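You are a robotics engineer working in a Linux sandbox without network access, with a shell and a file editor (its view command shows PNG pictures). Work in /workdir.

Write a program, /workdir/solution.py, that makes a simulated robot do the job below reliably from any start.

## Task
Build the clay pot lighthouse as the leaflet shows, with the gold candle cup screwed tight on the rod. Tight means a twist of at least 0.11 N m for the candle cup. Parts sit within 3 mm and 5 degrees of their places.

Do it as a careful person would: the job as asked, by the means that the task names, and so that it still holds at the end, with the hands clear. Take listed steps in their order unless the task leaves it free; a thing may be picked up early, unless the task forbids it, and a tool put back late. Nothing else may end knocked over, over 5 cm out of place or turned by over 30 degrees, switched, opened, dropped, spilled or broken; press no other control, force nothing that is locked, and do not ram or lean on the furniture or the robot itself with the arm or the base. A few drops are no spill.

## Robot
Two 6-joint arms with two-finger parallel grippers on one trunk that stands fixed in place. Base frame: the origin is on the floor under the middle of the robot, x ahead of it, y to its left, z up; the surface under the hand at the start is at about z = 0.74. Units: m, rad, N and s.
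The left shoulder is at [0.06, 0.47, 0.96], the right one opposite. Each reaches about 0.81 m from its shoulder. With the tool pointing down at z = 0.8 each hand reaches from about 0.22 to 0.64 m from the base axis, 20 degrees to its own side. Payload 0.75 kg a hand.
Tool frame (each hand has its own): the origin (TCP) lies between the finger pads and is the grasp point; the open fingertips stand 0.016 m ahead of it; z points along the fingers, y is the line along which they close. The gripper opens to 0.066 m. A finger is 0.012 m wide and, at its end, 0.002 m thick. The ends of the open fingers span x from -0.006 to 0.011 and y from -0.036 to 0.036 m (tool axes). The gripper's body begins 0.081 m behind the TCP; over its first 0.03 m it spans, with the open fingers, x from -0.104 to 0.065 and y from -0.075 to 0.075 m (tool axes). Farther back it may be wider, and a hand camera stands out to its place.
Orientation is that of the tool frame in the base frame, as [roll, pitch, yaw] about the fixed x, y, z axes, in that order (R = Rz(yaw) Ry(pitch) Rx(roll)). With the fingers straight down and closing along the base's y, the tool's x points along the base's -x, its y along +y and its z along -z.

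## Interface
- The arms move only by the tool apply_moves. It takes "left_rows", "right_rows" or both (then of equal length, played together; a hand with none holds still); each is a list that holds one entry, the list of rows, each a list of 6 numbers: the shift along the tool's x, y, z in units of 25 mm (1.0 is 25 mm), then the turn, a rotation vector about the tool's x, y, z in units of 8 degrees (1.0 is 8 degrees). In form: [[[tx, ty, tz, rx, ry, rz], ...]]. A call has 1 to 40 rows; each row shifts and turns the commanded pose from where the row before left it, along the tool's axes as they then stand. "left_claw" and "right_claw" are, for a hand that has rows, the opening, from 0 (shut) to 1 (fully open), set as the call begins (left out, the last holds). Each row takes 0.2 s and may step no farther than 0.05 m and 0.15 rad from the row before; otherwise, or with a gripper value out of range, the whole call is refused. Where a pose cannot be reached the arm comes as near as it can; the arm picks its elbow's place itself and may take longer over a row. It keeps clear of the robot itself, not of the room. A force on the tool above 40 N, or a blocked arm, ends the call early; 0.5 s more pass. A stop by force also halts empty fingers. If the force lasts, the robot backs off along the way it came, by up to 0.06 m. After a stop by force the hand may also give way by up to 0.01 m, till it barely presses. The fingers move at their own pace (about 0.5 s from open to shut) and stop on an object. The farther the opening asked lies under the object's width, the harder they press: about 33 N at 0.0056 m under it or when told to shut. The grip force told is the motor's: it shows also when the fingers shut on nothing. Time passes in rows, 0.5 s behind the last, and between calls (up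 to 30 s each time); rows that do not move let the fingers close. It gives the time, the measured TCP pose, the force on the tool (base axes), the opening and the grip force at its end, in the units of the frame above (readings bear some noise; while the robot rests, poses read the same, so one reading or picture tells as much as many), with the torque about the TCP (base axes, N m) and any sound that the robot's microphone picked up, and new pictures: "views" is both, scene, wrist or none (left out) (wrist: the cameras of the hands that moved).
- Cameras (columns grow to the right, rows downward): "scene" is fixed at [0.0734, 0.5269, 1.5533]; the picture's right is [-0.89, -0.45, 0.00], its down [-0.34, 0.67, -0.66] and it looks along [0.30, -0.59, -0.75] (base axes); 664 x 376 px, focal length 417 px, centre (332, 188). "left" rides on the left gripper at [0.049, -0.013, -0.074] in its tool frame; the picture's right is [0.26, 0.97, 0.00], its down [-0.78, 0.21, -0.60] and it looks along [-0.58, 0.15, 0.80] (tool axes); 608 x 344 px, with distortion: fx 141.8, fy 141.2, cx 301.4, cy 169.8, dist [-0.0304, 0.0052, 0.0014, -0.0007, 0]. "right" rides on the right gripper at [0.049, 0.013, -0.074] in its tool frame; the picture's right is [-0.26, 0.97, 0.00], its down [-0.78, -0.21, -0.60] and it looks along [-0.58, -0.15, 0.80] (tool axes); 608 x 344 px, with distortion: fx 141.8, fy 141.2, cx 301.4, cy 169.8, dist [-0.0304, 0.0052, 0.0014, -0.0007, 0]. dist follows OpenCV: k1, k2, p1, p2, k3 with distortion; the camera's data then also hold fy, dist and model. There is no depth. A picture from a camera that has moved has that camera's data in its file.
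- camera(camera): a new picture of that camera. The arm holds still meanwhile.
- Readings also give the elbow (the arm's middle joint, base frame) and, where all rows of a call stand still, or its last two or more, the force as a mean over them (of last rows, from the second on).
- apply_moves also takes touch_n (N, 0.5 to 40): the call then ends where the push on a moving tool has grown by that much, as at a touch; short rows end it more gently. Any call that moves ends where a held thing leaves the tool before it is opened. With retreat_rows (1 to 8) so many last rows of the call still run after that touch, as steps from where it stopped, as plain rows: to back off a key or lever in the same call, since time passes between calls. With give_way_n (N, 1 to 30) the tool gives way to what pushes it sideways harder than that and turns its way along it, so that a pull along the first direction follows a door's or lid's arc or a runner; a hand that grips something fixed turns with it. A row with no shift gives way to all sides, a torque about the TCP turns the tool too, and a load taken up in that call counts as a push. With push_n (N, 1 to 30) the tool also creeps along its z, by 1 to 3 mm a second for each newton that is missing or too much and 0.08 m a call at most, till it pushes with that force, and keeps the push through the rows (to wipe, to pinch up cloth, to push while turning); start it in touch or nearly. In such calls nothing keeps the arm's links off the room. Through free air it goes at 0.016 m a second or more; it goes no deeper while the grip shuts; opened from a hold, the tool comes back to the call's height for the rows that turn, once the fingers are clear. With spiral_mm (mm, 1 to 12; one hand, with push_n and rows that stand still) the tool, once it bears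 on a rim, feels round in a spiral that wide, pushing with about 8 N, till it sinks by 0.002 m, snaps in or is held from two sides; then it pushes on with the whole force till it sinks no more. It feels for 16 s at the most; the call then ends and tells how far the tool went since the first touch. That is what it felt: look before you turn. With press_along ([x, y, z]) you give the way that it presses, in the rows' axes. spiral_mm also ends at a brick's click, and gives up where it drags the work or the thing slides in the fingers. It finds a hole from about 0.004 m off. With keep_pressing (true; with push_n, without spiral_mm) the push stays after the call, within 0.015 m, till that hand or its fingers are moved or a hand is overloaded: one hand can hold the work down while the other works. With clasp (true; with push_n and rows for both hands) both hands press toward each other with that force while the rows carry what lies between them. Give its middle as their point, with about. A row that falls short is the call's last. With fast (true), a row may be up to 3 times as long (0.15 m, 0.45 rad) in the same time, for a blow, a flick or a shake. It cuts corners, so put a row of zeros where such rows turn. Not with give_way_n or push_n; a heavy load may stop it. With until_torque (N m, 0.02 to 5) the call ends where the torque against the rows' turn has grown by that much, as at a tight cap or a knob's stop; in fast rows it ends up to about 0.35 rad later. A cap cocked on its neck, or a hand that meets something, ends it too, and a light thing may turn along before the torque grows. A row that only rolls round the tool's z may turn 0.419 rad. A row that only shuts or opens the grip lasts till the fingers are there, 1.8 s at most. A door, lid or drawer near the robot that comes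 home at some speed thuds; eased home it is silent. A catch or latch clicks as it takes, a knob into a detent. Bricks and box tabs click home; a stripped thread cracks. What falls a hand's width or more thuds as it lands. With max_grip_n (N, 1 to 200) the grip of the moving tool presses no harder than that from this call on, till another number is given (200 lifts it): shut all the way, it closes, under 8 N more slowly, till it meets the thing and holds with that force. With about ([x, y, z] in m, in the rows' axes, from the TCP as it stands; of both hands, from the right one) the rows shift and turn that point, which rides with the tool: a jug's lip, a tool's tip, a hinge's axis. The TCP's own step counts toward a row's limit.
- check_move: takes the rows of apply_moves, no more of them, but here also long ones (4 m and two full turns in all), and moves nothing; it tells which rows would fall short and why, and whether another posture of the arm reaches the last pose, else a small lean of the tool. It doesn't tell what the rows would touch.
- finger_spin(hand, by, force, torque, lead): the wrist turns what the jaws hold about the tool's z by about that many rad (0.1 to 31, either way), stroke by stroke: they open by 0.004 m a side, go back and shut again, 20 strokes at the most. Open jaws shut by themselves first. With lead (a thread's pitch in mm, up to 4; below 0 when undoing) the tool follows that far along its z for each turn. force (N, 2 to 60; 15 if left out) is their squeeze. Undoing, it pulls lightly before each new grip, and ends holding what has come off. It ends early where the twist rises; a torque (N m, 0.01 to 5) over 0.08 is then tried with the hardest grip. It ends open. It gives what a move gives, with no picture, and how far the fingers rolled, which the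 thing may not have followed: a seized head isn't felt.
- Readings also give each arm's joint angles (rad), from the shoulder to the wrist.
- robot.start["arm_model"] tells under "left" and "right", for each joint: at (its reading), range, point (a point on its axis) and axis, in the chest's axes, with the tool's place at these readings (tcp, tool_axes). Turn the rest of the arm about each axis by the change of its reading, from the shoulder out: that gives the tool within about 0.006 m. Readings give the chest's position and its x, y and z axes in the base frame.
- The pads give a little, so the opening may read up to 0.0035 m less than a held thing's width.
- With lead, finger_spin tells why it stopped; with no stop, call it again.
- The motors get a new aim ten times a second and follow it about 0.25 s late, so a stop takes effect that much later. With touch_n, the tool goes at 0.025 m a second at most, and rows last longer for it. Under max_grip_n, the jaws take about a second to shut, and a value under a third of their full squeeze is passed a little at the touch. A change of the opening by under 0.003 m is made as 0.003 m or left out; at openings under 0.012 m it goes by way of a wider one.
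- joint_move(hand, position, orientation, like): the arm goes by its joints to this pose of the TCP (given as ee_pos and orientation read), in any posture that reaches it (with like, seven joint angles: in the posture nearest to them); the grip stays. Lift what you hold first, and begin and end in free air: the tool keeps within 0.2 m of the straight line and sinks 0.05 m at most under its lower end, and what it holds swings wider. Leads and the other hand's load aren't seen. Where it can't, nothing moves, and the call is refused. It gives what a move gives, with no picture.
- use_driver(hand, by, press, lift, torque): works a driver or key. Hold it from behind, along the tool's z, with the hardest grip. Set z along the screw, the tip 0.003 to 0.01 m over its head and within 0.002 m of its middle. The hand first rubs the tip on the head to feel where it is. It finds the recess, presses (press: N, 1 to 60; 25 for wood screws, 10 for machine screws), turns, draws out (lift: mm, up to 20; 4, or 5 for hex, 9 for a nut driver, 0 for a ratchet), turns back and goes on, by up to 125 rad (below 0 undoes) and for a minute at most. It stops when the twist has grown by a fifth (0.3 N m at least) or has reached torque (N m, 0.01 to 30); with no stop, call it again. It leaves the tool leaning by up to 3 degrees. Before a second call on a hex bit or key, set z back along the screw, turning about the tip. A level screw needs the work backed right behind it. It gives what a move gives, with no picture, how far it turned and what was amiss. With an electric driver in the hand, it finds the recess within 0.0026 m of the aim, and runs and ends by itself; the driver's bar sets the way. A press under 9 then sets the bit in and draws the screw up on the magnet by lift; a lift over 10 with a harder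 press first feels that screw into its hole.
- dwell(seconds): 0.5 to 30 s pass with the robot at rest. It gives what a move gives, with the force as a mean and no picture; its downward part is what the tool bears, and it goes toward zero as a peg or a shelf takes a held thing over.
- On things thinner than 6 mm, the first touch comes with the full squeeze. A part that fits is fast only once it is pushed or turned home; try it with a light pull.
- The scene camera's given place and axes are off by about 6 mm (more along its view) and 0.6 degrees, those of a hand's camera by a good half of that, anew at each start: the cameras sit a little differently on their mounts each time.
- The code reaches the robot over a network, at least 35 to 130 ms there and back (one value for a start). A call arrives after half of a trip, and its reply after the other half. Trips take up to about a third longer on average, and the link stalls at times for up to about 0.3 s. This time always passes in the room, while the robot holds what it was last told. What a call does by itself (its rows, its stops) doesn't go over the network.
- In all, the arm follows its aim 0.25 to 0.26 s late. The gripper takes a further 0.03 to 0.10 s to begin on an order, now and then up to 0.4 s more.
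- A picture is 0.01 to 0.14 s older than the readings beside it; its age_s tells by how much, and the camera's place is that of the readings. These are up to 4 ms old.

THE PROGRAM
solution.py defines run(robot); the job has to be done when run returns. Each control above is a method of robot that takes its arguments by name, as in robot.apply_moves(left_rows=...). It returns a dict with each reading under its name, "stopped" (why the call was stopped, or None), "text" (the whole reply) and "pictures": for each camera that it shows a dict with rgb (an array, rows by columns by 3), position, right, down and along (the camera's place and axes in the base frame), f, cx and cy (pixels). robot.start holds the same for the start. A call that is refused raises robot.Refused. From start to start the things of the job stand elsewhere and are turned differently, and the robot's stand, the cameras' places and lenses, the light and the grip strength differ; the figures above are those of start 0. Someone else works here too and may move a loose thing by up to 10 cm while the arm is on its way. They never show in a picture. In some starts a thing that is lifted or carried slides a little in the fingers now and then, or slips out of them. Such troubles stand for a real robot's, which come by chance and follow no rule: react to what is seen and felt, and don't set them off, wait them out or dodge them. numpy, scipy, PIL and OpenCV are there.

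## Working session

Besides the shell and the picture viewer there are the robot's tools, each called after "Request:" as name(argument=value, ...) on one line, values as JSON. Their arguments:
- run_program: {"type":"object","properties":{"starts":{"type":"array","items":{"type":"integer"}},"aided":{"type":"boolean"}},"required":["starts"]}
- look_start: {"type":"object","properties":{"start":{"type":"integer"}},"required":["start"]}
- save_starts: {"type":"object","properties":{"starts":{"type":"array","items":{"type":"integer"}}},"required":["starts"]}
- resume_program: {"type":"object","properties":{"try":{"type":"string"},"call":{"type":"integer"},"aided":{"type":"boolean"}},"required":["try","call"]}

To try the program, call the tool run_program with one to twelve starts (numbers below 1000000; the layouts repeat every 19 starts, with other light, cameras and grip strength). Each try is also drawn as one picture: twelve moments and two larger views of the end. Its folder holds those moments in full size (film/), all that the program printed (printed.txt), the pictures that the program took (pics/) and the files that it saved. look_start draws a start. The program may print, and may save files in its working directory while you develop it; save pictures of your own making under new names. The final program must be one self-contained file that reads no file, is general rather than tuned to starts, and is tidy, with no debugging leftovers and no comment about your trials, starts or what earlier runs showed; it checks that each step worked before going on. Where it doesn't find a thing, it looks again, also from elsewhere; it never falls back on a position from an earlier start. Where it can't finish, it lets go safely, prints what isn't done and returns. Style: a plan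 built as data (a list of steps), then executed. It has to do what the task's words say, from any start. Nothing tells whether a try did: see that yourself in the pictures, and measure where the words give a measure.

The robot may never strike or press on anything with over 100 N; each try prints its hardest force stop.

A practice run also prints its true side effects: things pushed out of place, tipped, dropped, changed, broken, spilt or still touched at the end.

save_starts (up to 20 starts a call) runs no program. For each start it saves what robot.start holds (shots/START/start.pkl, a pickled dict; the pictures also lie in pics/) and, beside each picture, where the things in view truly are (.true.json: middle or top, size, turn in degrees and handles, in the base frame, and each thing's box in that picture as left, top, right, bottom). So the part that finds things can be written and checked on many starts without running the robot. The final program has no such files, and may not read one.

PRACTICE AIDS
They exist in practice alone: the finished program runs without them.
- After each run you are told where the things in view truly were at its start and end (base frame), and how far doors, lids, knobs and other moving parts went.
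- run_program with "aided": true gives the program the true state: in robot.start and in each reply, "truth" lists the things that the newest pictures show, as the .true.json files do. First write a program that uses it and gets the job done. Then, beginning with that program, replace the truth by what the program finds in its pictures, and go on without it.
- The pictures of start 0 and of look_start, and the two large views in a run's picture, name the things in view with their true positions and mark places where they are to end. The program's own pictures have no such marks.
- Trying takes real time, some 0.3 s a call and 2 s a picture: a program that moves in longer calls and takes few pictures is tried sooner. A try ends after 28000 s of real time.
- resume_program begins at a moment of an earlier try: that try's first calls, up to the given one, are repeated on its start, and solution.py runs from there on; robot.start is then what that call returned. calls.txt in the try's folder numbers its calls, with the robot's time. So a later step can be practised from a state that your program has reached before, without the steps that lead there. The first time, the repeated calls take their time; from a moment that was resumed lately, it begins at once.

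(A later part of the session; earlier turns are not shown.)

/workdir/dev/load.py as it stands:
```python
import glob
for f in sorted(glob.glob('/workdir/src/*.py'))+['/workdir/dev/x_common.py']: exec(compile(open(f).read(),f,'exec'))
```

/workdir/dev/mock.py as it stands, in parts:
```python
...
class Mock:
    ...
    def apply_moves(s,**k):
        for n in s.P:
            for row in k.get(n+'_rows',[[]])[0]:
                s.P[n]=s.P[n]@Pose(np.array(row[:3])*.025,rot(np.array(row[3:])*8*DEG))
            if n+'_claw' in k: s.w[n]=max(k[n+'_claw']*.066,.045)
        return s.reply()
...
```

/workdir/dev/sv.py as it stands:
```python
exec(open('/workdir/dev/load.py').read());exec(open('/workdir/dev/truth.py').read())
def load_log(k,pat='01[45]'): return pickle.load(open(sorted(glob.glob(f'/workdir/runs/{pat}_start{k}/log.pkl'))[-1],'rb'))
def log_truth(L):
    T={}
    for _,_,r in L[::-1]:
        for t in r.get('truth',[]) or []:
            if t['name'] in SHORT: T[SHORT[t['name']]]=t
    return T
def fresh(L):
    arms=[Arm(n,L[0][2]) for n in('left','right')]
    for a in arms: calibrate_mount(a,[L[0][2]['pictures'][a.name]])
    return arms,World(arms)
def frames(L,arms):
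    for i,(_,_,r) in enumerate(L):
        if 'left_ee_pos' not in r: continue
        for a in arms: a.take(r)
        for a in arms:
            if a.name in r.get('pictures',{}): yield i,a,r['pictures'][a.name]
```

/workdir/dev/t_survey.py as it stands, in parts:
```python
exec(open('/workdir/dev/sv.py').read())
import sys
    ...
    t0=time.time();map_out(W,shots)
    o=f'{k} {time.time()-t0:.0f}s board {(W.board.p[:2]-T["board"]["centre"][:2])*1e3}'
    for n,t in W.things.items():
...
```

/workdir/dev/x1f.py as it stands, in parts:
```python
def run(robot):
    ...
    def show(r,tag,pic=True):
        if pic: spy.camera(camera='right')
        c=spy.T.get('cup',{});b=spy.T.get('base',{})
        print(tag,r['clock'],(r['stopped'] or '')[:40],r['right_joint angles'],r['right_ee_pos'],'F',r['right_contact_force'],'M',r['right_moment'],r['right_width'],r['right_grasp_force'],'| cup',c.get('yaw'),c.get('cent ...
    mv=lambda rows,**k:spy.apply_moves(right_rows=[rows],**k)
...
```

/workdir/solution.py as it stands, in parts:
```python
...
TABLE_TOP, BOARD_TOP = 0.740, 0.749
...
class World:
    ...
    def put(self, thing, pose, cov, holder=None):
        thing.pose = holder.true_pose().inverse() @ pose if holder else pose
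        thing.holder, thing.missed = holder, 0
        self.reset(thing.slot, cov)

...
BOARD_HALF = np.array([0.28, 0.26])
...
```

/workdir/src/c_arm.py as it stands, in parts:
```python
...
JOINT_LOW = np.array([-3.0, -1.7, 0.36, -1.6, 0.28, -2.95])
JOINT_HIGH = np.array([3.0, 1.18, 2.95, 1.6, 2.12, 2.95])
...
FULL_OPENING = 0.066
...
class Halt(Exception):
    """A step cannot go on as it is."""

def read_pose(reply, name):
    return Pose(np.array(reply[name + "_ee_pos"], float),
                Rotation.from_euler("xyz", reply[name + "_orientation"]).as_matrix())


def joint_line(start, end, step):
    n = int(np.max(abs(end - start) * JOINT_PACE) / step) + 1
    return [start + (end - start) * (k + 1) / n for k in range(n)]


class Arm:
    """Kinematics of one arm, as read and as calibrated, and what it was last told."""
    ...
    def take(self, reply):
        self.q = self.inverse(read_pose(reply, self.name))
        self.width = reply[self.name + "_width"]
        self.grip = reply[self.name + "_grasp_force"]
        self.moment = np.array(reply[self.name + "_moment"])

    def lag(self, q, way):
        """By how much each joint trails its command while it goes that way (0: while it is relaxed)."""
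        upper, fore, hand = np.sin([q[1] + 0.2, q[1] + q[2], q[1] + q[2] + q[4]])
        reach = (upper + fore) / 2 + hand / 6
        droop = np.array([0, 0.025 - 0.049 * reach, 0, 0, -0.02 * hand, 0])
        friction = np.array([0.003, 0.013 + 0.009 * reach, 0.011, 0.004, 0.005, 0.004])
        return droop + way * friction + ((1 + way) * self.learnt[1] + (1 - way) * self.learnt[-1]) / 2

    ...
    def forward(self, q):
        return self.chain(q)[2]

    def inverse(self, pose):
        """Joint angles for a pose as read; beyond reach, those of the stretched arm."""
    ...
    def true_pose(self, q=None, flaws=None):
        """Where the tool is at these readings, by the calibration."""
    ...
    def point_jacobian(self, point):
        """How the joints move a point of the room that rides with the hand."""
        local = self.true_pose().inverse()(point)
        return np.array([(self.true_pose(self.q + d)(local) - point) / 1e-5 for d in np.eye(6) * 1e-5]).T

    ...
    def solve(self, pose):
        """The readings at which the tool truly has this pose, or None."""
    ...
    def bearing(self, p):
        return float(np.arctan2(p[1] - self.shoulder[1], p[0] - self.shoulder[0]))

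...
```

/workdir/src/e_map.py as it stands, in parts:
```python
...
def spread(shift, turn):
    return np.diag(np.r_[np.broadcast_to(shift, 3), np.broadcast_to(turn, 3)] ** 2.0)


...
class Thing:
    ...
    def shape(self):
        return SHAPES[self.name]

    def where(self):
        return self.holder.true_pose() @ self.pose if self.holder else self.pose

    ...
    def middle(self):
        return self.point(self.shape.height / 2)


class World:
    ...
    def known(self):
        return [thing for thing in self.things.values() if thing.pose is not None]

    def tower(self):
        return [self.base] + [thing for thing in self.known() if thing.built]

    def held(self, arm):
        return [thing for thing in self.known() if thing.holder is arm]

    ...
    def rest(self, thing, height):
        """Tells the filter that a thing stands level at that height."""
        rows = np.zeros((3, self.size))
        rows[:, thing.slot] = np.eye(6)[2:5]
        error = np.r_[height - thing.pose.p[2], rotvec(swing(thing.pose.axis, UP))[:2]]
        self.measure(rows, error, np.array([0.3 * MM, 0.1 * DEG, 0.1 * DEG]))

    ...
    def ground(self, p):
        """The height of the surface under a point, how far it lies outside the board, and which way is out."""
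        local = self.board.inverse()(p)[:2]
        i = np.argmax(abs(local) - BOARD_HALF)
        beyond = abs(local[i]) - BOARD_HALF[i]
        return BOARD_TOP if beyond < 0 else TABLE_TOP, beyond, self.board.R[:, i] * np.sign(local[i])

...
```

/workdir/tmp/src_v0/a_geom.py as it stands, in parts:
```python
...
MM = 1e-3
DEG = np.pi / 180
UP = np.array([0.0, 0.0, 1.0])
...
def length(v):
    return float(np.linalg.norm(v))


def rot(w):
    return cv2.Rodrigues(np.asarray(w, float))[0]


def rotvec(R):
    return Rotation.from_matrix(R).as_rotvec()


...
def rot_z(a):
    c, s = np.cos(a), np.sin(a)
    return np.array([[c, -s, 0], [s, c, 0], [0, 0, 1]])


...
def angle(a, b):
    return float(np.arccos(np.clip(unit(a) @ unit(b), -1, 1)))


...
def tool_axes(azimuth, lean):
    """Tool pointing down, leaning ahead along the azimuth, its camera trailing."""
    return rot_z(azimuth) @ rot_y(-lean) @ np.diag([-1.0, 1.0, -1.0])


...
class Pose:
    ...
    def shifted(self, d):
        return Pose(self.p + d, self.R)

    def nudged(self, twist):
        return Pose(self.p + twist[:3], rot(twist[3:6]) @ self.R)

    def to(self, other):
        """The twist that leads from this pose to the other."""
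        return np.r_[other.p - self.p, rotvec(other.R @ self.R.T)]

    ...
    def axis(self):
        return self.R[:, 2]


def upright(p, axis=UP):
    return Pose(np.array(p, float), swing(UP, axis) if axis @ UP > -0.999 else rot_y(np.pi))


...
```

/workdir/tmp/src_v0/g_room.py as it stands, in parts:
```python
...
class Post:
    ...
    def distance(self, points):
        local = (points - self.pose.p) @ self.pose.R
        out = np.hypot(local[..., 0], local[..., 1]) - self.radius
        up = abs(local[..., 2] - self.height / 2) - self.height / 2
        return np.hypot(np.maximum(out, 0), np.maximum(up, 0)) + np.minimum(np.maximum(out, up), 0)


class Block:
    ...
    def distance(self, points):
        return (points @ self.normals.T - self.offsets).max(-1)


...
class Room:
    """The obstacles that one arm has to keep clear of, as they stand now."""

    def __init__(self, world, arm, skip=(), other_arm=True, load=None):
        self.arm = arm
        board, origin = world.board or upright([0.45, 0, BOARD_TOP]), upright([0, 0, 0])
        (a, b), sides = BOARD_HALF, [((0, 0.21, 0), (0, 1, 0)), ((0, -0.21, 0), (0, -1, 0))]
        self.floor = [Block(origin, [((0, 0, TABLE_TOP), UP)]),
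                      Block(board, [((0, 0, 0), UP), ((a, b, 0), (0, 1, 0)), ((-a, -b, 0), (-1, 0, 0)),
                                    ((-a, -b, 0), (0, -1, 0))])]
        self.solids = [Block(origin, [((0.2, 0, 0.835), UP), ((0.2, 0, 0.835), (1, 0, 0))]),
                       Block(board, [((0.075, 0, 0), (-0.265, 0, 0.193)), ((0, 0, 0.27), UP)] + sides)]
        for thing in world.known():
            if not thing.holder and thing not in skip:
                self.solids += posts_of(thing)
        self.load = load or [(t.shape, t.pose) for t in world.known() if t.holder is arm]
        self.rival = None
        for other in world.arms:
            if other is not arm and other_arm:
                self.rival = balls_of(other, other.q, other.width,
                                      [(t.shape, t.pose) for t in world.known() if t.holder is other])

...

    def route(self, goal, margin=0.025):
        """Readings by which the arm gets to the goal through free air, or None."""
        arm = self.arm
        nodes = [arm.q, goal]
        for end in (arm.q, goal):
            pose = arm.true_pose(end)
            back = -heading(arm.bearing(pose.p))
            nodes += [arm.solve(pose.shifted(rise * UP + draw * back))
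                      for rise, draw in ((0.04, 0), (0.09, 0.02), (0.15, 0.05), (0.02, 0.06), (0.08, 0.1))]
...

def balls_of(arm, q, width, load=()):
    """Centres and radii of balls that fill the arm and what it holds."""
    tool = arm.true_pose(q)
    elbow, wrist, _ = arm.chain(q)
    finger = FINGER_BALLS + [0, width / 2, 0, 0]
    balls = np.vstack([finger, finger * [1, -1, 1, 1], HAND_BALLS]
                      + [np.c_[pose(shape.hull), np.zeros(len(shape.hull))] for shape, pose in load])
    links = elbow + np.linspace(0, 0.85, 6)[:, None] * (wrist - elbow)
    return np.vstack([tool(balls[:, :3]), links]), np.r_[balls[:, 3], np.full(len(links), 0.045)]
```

```bash
cd /workdir && cat > src/f_move.py <<'E'


# ---------------------------------------------------------------- moving

class Driver:
    """Sends the arms along paths, making up for the friction in their joints."""

    def __init__(self, robot):
        self.robot = robot
        self.arms = [Arm(name, robot.start) for name in ("left", "right")]

    def take(self, reply):
        for arm in self.arms:
            arm.take(reply)
        return reply

    def play(self, arm, commands, claw=None, **options):
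        """Plays joint commands as rows. Halts if they don't run to their end."""
        if claw is not None:
            options[arm.name + "_claw"] = float(np.clip(claw / FULL_OPENING, 0, 1))
        rows, at = [], arm.aim
        for pose in map(arm.forward, commands):
            step = at.inverse() @ pose
            n = int(max(length(step.p) / 0.048, length(rotvec(step.R)) / 0.145)) + 1
            for k in range(n):
                step = at.inverse() @ at.nudged(at.to(pose) / (n - k))
                shift, turn = np.round(step.p, 4), np.round(rotvec(step.R), 4)
                at = at @ Pose(shift, rot(turn))
                rows.append(([float(v) for v in (*(shift / 0.025), *(turn / (8 * DEG)))], at))
        for first in range(0, len(rows), 40):
            part = rows[first:first + 40]
            reply = self.take(self.robot.apply_moves(**{arm.name + "_rows": [[row for row, _ in part]]}, **options))
            trouble = reply["stopped"] or next((key for key in reply if "out of reach" in key), None)
            if trouble:
                raise Stop(trouble, arm)
            arm.aim = part[-1][1]

    def resume(self, arm, command=None):
        """Gives an arm whose call was stopped a known command again, by default one that leaves it relaxed."""
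        arm.aim = arm.forward(arm.q + arm.lag(arm.q, np.zeros(6)) if command is None else command)
        self.take(self.robot.joint_move(hand=arm.name, position=arm.aim.p.tolist(), like=arm.joints,
                                        orientation=Rotation.from_matrix(arm.aim.R).as_euler("xyz").tolist()))

    def follow(self, arm, path, learn=True, **options):
        """Leads the joints through a list of readings, each command ahead by the joint's lag."""
        commands, before = [], arm.q
        lead = arm.command() - arm.q
        way = np.zeros(6)
        for i, q in enumerate(path):
            going = abs(q - before) > 0.4e-3
            way = np.where(going, np.sign(q - before), way)
            lead = np.where(going, arm.lag(q, way), lead)
            if i == 0 and len(path) > 1:
                commands.append(before + lead)
            before = np.where(going, q, before)
            commands.append(q + lead)
        self.play(arm, commands, **options)
        if learn:
            miss = np.clip(commands[-1] - arm.q - arm.lag(arm.q, way), -0.02, 0.02)
            for sign in (1, -1):
                arm.learnt[sign] += 0.5 * miss * (way == sign)

    def glide(self, arm, goal, step=0.01, **options):
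        """Takes the tool to a pose on the straight way."""
        start = arm.true_pose()
        twist = start.to(goal)
        n = int(max(length(twist[:3]) / step, length(twist[3:]) / (5 * step))) + 1
        path = [arm.solve(start.nudged(twist * (k + 1) / n)) for k in range(n)]
        if any(q is None for q in path):
            raise Halt("a pose is out of reach")
        self.follow(arm, path, **options)

    def sweep(self, arm, corners, speed, **options):
        """Goes through a list of readings on straight ways in joint space, easing to a stop."""
        path = [corners[0]] + [q for a, b in zip(corners, corners[1:]) for q in joint_line(a, b, speed)]
        ease = [path[-2] + share * (path[-1] - path[-2]) for share in (0.6, 0.88, 1)]
        self.follow(arm, path[1:-1] + ease, learn=False, **options)

    def trim(self, arm, point, goal, sideways, upways):
        """Brings a point that rides with the hand to a goal: its height by the shoulder, the rest by
        the wrist, whose joints have the least friction. Tells whether it came within the tolerances."""
        local = arm.true_pose().inverse()(point)
        for tries_left in range(6, -1, -1):
            point = arm.true_pose()(local)
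            error = goal - point
            joints = [3, 4, 1] if abs(error[2]) > upways else [3, 4]
            if len(joints) == 2 and length(error[:2]) < sideways:
                return True
            if tries_left:
                q = arm.q.copy()
                q[joints] += np.linalg.solve(arm.point_jacobian(point)[:len(joints), joints], error[:len(joints)])
                self.follow(arm, [q])
        return False

    def relax(self, arm, joints=slice(None)):
        """Sets the commands to the middle of the joints' friction, so that nothing creeps or presses."""
        command = arm.command()
        command[joints] = (arm.q + arm.lag(arm.q, np.zeros(6)))[joints]
        self.play(arm, [command])

    def roll(self, arm, to, step=0.14, **options):
        """Turns the wrist alone, to an angle that grows clockwise."""
        start = arm.command()
        end = np.r_[start[:5], arm.sign * to]
        self.play(arm, np.linspace(start, end, int(abs(end[5] - start[5]) / step) + 2)[1:], **options)

    def claw(self, arm, width, **options):
        self.play(arm, [arm.command()] * 5, claw=width, **options)

    def pictures(self, arms):
        """New pictures of these hands' cameras, taken at rest."""
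        still = {arm.name + "_rows": [[[0.0] * 6]] for arm in arms}
        return self.take(self.robot.apply_moves(views="wrist", **still))["pictures"]
E
python3 - <<'E'
def sub(f,a,b,cnt=1):
    s=open(f).read()
    assert a in s,(f,a)
    open(f,'w').write(s.replace(a,b,cnt))
sub('src/c_arm.py','''def read_pose(''','''class Stop(Halt):
    """The robot ended an arm's call early."""

    def __init__(self, reason, arm):
        super().__init__(reason)
        self.arm = arm


def read_pose(''')
sub('src/c_arm.py','''        self.width = reply[self.name + "_width"]
        self.grip = reply[self.name + "_grasp_force"]
        self.moment = np.array(reply[self.name + "_moment"])
''','''        self.joints = list(reply[self.name + "_joint angles"])
        self.width = reply[self.name + "_width"]
        self.twist = -reply[self.name + "_moment"][2]

    def command(self):
        return self.inverse(self.aim)
''')
sub('src/g_room.py','''    """The obstacles that one arm has to keep clear of, as they stand now."""

    def __init__(self, world, arm, skip=(), other_arm=True, load=None):
        self.arm = arm
''','''    """The obstacles that one arm has to keep clear of, with the other arm at the given readings."""

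    def __init__(self, world, arm, postures=None, skip=()):
        self.arm, other = arm, world.other(arm)
''')
s=open('src/g_room.py').read()
a=s.index('        self.load = load or');b=s.index('    def route(')
s=s[:a]+'''        self.load = [thing for thing in world.held(arm) if thing not in skip]
        self.rivals = [balls_of(other, q, FULL_OPENING, world.held(other))
                       for q in ([other.q] if postures is None else postures)]

    def gaps(self, q, width=FULL_OPENING):
        """The least distances of the arm, with its load, from anything that stands about and from the floor."""
        centres, radii = balls_of(self.arm, q, width, self.load)
        about, floor = ([(solid.distance(centres) - radii).min() for solid in group] for group in (self.solids, self.floor))
        about += [(cdist(centres, others) - radii[:, None] - sizes).min() - 5 * MM for others, sizes in self.rivals]
        return min(about), min(floor)

    def gap(self, q):
        return min(self.gaps(q, self.arm.width if self.load else FULL_OPENING))

'''+s[b:]
s=s.replace("[np.c_[pose(shape.hull), np.zeros(len(shape.hull))] for shape, pose in load])","[np.c_[thing.pose(thing.shape.hull), np.zeros(len(thing.shape.hull))] for thing in load])")
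s=s.replace("def balls_of(arm, q, width, load=()):","def balls_of(arm, q, width, load):")
open('src/g_room.py','w').write(s)
E
cat > src/h_plan.py <<'E'


# ---------------------------------------------------------------- choosing grasps and places

@dataclass
class Grip:
    """How a part is held: the fingertips' height over its foot and its width there, in mm, and the squeeze."""
    tip: float
    width: float
    force: float


GRIPS = {"base": Grip(110, 5.5, 30), "red": Grip(46, 49, 12), "white": Grip(34, 43, 12), "blue": Grip(27, 38.4, 12),
         "saucer": Grip(4.8, 58.6, 12), "cup": Grip(15, 42.3, 12), "candle": Grip(11.5, 37.4, 12),
         "tube": Grip(45, 50.3, 8), "roof": Grip(30, 16.4, 12)}
LEANS = np.array([5, 10, 15, 20, 25, 30, 36]) * DEG
STEEP_LEANS = np.array([-10, 0, 43, 50, 58, 66]) * DEG
PICK_TURNS = np.array([0, 15, -15, 30, -30, 50, -50, 70, -70, 90, -90, 115, -115]) * DEG
ALL_TURNS = np.arange(-180, 180, 12) * DEG
PLACE_TURNS = PICK_TURNS[:7]
RELEASE = 0.016
UPRIGHT_REACH = 0.55


@dataclass
class Way:
    """An arm, its tool's pose in a part's frame, and the azimuth from which it comes."""
    score: float = -np.inf
    arm: Arm = None
    grasp: Pose = None
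    azimuth: float = 0.0

    def tool(self, stand):
        return upright(stand.p, stand.axis) @ Pose(np.zeros(3), rot_z(self.azimuth)) @ self.grasp


def grasp_of(thing, lean):
    """The planned grasp: by the middle of the fingertips or, without lean, on the wrist's axis."""
    R = tool_axes(0, lean)
    return Pose(GRIPS[thing.name].tip * MM * UP - R @ [3 * MM * (lean != 0), 0, 16 * MM], R)


def grasp_in_hand(thing):
    grasp = thing.pose.inverse()
    return Pose(np.zeros(3), rot_z(np.arctan2(grasp.R[0, 1], grasp.R[1, 1]))) @ grasp


def comfort(room, poses, width):
    """How well an arm does at the worst of these poses, by its room to spare and its joints' range."""
    worst = np.inf
    for pose in poses:
        q = room.arm.solve(pose)
        if q is None:
            return -np.inf
        about, floor = room.gaps(q, width)
        if about < 2.5 * MM or floor < 0.8 * MM:
            return -np.inf
        slack = np.minimum(q - JOINT_LOW, JOINT_HIGH - q).min()
        worst = min(worst, min(about / 0.02, 1) + np.sqrt(min(slack / 0.4, 1)) - 0.25 * abs(q[3]))
    return worst


def best_way(room, grasp, stands, turns, width):
    ways = [Way(0, room.arm, grasp, room.arm.bearing(stands[0].p) + turn) for turn in turns]
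    for way, turn in zip(ways, turns):
        way.score = comfort(room, map(way.tool, stands), width) - 0.1 * abs(turn)
    return max(ways, key=lambda way: way.score)


def headroom(thing, pose):
    """How far the hand has to rise from its grasp to be over a thing."""
    return pose(thing.shape.hull)[:, 2].max() - pose([0, 0, GRIPS[thing.name].tip * MM])[2]


def pick_stands(thing, pose):
    """A thing where it lies and where it is once lifted."""
    return [pose, pose.shifted(max(headroom(thing, pose) + 0.045, 0.07) * UP)]


class Planner:
    """Finds ways to take one thing up and to set it down."""

    def __init__(self, world, thing):
        self.world, self.thing = world, thing
        self.rooms = {arm.name: Room(world, arm, postures=[], skip=[thing]) for arm in world.arms}

    def picks(self, pose, upright_only=False):
        tilted = angle(pose.axis, UP) > 25 * DEG
        leans = [0] if upright_only else np.r_[LEANS, STEEP_LEANS] if tilted else LEANS
        ways = []
        for room, lean in itertools.product(self.rooms.values(), leans):
            way = best_way(room, grasp_of(self.thing, lean), pick_stands(self.thing, pose),
                           ALL_TURNS if tilted else PICK_TURNS, FULL_OPENING)
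            way.score -= 0.5 * abs(lean - 15 * DEG)
            ways += [way] * bool(np.isfinite(way.score))
        return ways

    def place(self, arm, grasp, stands):
        width = min(GRIPS[self.thing.name].width * MM + RELEASE, FULL_OPENING)
        return best_way(self.rooms[arm.name], grasp, stands, PLACE_TURNS, width)

    def transfer(self, picks, stands):
        """The best of the picks after which the thing can be taken through these stands, and its score."""
        best = (-np.inf, None)
        for pick in picks:
            scores = pick.score, self.place(pick.arm, pick.grasp, stands).score
            best = max(best, (0.6 * min(scores) + 0.2 * sum(scores), pick), key=lambda entry: entry[0])
        return best

    def free_spots(self, shunned=()):
        """Spots on the board with room for the thing and a hand, those that both arms reach best first."""
        world, radius = self.world, self.thing.shape.radius
        spots = board_grid(world, radius + 0.02, 0.02)
        room = np.full(len(spots), 0.06)
        for other in world.known():
            if other is not self.thing and not other.holder:
                need = 0.09 if other is world.base else other.shape.radius + 0.02
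                room = np.minimum(room, distances(spots, other.middle()) - radius - need)
        for p in shunned:
            room = np.minimum(room, distances(spots, p) - radius - 0.1)
        reach = np.max([distances(spots, arm.shoulder) for arm in world.arms], 0)
        order = [i for i in np.argsort(reach - 2 * room) if room[i] > 0]
        kept = []
        for i in order:
            if all(length(spots[i] - spot) > 0.035 for spot in kept):
                kept.append(spots[i])
        return kept[:14]

    def relay(self, picks, stands=None, upright_only=False, shunned=()):
        """A pick and a spot to set the thing down on, from which it can be taken on through the stands."""
        best = (-np.inf, None, None)
        for spot in self.free_spots(shunned):
            score, pick = self.transfer(picks, pick_stands(self.thing, upright(spot)))
            if score > best[0] and stands:
                score = min(score, self.transfer(self.picks(upright(spot), upright_only), stands)[0])
            best = max(best, (score, pick, spot), key=lambda entry: entry[0])
            if best[0] > 1.6:
                break
        return best


def distances(points, p):
    return np.linalg.norm((points - p)[..., :2], axis=-1)


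def board_grid(world, margin, step):
    """Points on the free stretch of the board, that far from its edges, the leaflet and the robot's stand."""
    xs = np.arange(margin - BOARD_HALF[0], LEAFLET_FOOT - margin, step)
    ys = np.arange(margin - BOARD_HALF[1], BOARD_HALF[1] - margin, step)
    points = world.board(np.array([(x, y, 0) for x in xs for y in ys]))
    return points[points[:, 0] > 0.225 + margin]


def crowding(world, sites):
    """For each loose part, by how much it lies too near these sites of the base."""
    return {thing: thing.shape.radius + 0.078 - distances(sites, thing.middle())
            for thing in world.known() if thing not in world.tower() and not thing.holder}


def choose_site(world):
    """A place near the base's own at which a hand reaches the rod's top from straight above."""
    sites = board_grid(world, 0.072, 0.008)
    reach = np.array([distances(sites, arm.shoulder) for arm in world.arms])
    cup_reach = np.array([distances(world.things["cup"].pose.p, arm.shoulder) for arm in world.arms])
    cost = (10 * distances(sites, world.base.pose.p) + 30 * np.maximum(reach.min(0) - 0.515, 0)
            + 15 * np.maximum(reach.max(0) - 0.61, 0) + 0.4 * (cup_reach[reach.argmin(0)] > UPRIGHT_REACH))
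    for lack in crowding(world, sites).values():
        cost += 1.0 * (lack > -3 * MM) + 15 * np.clip(lack + 0.03, 0, 0.03)
    return sites[np.argmin(cost + 100 * (reach.min(0) > UPRIGHT_REACH - 0.012))]


def lookout(world, arm, target, postures):
    """Readings at which a hand's camera sees a point from the side, clear of the other arm's postures."""
    room, ahead = Room(world, arm, postures), np.array([-np.sin(44 * DEG), 0, np.cos(44 * DEG)])
    choices = itertools.product((0.19, 0.21, 0.235, 0.26, 0.3), (42, 35, 28, 20, 12), PLACE_TURNS[:5])
    for far, lean, turn in sorted(choices, key=lambda c: c[0] - 0.0015 * c[1] + 0.04 * abs(c[2])):
        R = tool_axes(arm.bearing(target) + turn, lean * DEG)
        q = arm.solve(Pose(target - R @ (arm.mount.p * [1, 0, 1] + far * ahead), R))
        if q is not None and room.gap(q) > 0.025:
            return q
    raise Halt("there is no place to watch from")
E
cat > dev/t_plan.py <<'E'
exec(open('/workdir/dev/sv.py').read())
import sys
SEATS=dict(red=(20,161.5),white=(68,161.5),blue=(108,161.5),saucer=(148,161.5),cup=(151,161.5),candle=(166,174.3),tube=(151,199),roof=(202.4,212.2))
for k in map(int,sys.argv[1:]):
    L=load_log(k);T=log_truth(L);arms,W=fresh(L);t0=time.time()
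    b=T['board'];W.board=Pose(np.array([*b['centre'][:2],BOARD_TOP]),rot_z((b['yaw']+90)*DEG))
    for n,t in W.things.items():
        c=np.array(T[n]['centre']);ti=T[n]['tilt']*DEG;ax=np.cos(ti)*UP+np.sin(ti)*W.ground(c)[2]
        W.put(t,upright(c-ax*t.shape.height/2,ax) if ti else upright([*c[:2],T[n]['foot_top_z'][0]]),spread(1*MM,1*DEG))
    o=f'{k}:'
    if min(distances(W.base.pose.p,a.shoulder) for a in arms)>UPRIGHT_REACH:
        site=choose_site(W);o+=f' move {length(site-W.base.pose.p):.2f}'
        for t,l in crowding(W,site).items():
            if l>0:
                P=Planner(W,t);s,pick,spot=P.relay(P.picks(t.pose),shunned=[site]);o+=f' clear {t.name} {s:.1f}';t.pose=upright(spot)
        P=Planner(W,W.base);s,pick=P.transfer(P.picks(W.base.pose),pick_stands(W.base,upright(site)));o+=f' {s:.1f}';W.base.pose=upright(site)
    o+=' d'+str(np.array([distances(W.base.pose.p,a.shoulder) for a in arms]))
    for n,(seat,top) in SEATS.items():
        t=W.things[n];P=Planner(W,t);st=[upright(W.base.point(h*MM)) for h in(seat,top+25)];uo=n=='cup'
        s,pick=P.transfer(P.picks(t.pose,uo),st)
        f=lambda p:f'{p.arm.name[0]}{angle(p.grasp.axis,-UP)/DEG:.0f}/{(p.azimuth-p.arm.bearing(t.pose.p))/DEG:.0f}' if p else '-'
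        o+=f' {n[:3]} {f(pick)} {s:.1f}'
        if s<1.0:
            s,pick,spot=P.relay(P.picks(t.pose),st,uo);o+=f'[R {f(pick)} {s:.1f}]'
        t.pose=st[0];t.built=True
    print(o,f'{time.time()-t0:.0f}s',flush=True)
E
export OMP_NUM_THREADS=1 OPENBLAS_NUM_THREADS=1; (python3 dev/t_plan.py 0 1 2 3 4 5 6 7 8 9 > tmp/a.txt 2>&1 & python3 dev/t_plan.py 10 11 12 13 14 15 16 17 18 > tmp/b.txt 2>&1; wait); cat tmp/a.txt tmp/b.txt
```

```text
0: move 0.16 1.9 d[0.648 0.465] red l30/50 1.5 whi r15/90 1.8 blu l25/30 1.8 sau r10/0 1.5 cup - -inf[R - -inf] can r5/-15 1.2 tub r25/0 1.8 roo r10/0 1.9 2s
1: move 0.15 2.0 d[0.516 0.565] red l36/50 1.5 whi l5/0 1.9 blu r10/0 1.9 sau r5/0 1.5 cup l0/0 1.4 can r10/0 1.4 tub l15/-70 1.7 roo r15/0 1.9 1s
2: move 0.16 2.0 d[0.474 0.582] red l36/50 1.4 whi r10/0 1.8 blu r10/0 1.9 sau r10/0 1.5 cup l0/0 1.4 can r10/0 1.4 tub l15/-50 1.9 roo r15/90 1.8 2s
3: d[0.517 0.655] red l36/-50 1.5 whi r30/50 1.7 blu l5/0 1.9 sau r30/-50 1.4 cup l0/0 1.4 can r30/-115 1.3 tub l25/0 1.9 roo l15/15 1.6 1s
4: d[0.647 0.486] red l30/115 1.5 whi r15/90 1.8 blu l25/-50 1.6 sau r5/0 1.5 cup - -inf[R r20/0 1.4] can r10/0 1.4 tub r25/0 1.8 roo r15/-90 1.8 2s
5: d[0.619 0.526] red l25/-90 1.6 whi r5/0 1.9 blu l20/70 1.7 sau r5/0 1.5 cup - -inf[R r30/0 1.4] can r10/115 1.4 tub l25/-50 1.7 roo r10/0 1.9 3s
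6: move 0.11 2.0 d[0.615 0.511] red l25/70 1.6 whi r15/0 2.0 blu l20/0 1.9 sau r5/0 1.5 cup - -inf[R l20/0 1.2] can r5/0 1.4 tub l25/70 1.7 roo r5/0 1.8 2s
7: move 0.02 2.0 d[0.535 0.622] red l36/115 1.5 whi r20/70 1.7 blu l15/115 1.7 sau r20/-90 1.5 cup l0/-70 1.3 can l5/30 1.4 tub l10/15 1.8 roo r25/50 1.7 2s
8: move 0.16 clear red 2.0 2.0 d[0.512 0.612] red l25/0 1.4 whi r20/50 1.8 blu r20/50 1.8 sau r20/0 1.5 cup l0/0 1.4 can r20/70 1.4 tub l30/0 1.7 roo r25/-115 1.7 1s
9: move 0.04 2.0 d[0.728 0.518] red - -inf[R l20/50 1.5] whi r5/0 1.9 blu r20/0 1.9 sau r5/0 1.5 cup - -inf[R l15/90 1.4] can r5/30 1.4 tub r10/0 1.9 roo r10/0 1.9 6s
10: move 0.03 2.0 d[0.72  0.535] red r36/-30 1.5 whi r5/0 1.9 blu r30/0 1.6 sau r5/0 1.5 cup r0/0 1.4 can r10/0 1.4 tub r36/0 1.4 roo r10/0 1.9 1s
11: move 0.10 2.0 d[0.515 0.599] red l36/115 1.5 whi r15/-50 1.8 blu l5/0 1.9 sau r15/-90 1.5 cup l0/0 1.4 can r15/-70 1.4 tub l5/0 1.9 roo r20/0 1.9 1s
12: d[0.679 0.549] red l36/70 1.5 whi r5/0 1.9 blu l36/115 1.5 sau r5/0 1.5 cup - -inf[R r15/0 1.4] can r10/115 1.4 tub l36/90 1.4 roo r10/0 1.9 3s
13: move 0.11 2.0 d[0.513 0.576] red l36/-90 1.5 whi r10/0 1.9 blu l5/0 1.9 sau r10/-90 1.5 cup l0/0 1.3 can r10/-90 1.4 tub l10/0 1.9 roo r15/0 1.9 2s
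14: move 0.13 1.9 d[0.515 0.602] red r25/0 1.6 whi r15/0 1.9 blu l5/0 1.9 sau r15/50 1.5 cup l0/0 1.4 can r15/50 1.4 tub l15/0 1.9 roo r20/90 1.7 1s
15: d[0.735 0.547] red - -inf[R l30/50 1.5] whi r10/0 2.0 blu r5/0 1.9 sau r15/0 1.5 cup - -inf[R l25/144 1.4] can r5/0 1.4 tub r25/0 1.9 roo r15/0 1.9 4s
16: d[0.477 0.643] red l36/90 1.4 whi r25/70 1.7 blu l5/0 1.9 sau r25/50 1.4 cup l0/0 1.4 can r25/30 1.3 tub l5/0 1.9 roo r30/50 1.7 1s
17: move 0.15 2.0 d[0.611 0.514] red l25/-50 1.6 whi r15/0 2.0 blu l20/-50 1.8 sau r10/0 1.5 cup - -inf[R - -inf] can l20/50 1.4 tub l25/-70 1.7 roo r20/0 1.9 2s
18: move 0.09 2.0 d[0.512 0.612] red l36/-70 1.5 whi r20/50 1.8 blu l5/0 1.9 sau r20/90 1.4 cup l0/-24 1.1 can l10/-30 1.4 tub l10/0 1.9 roo r25/50 1.7 2s
```

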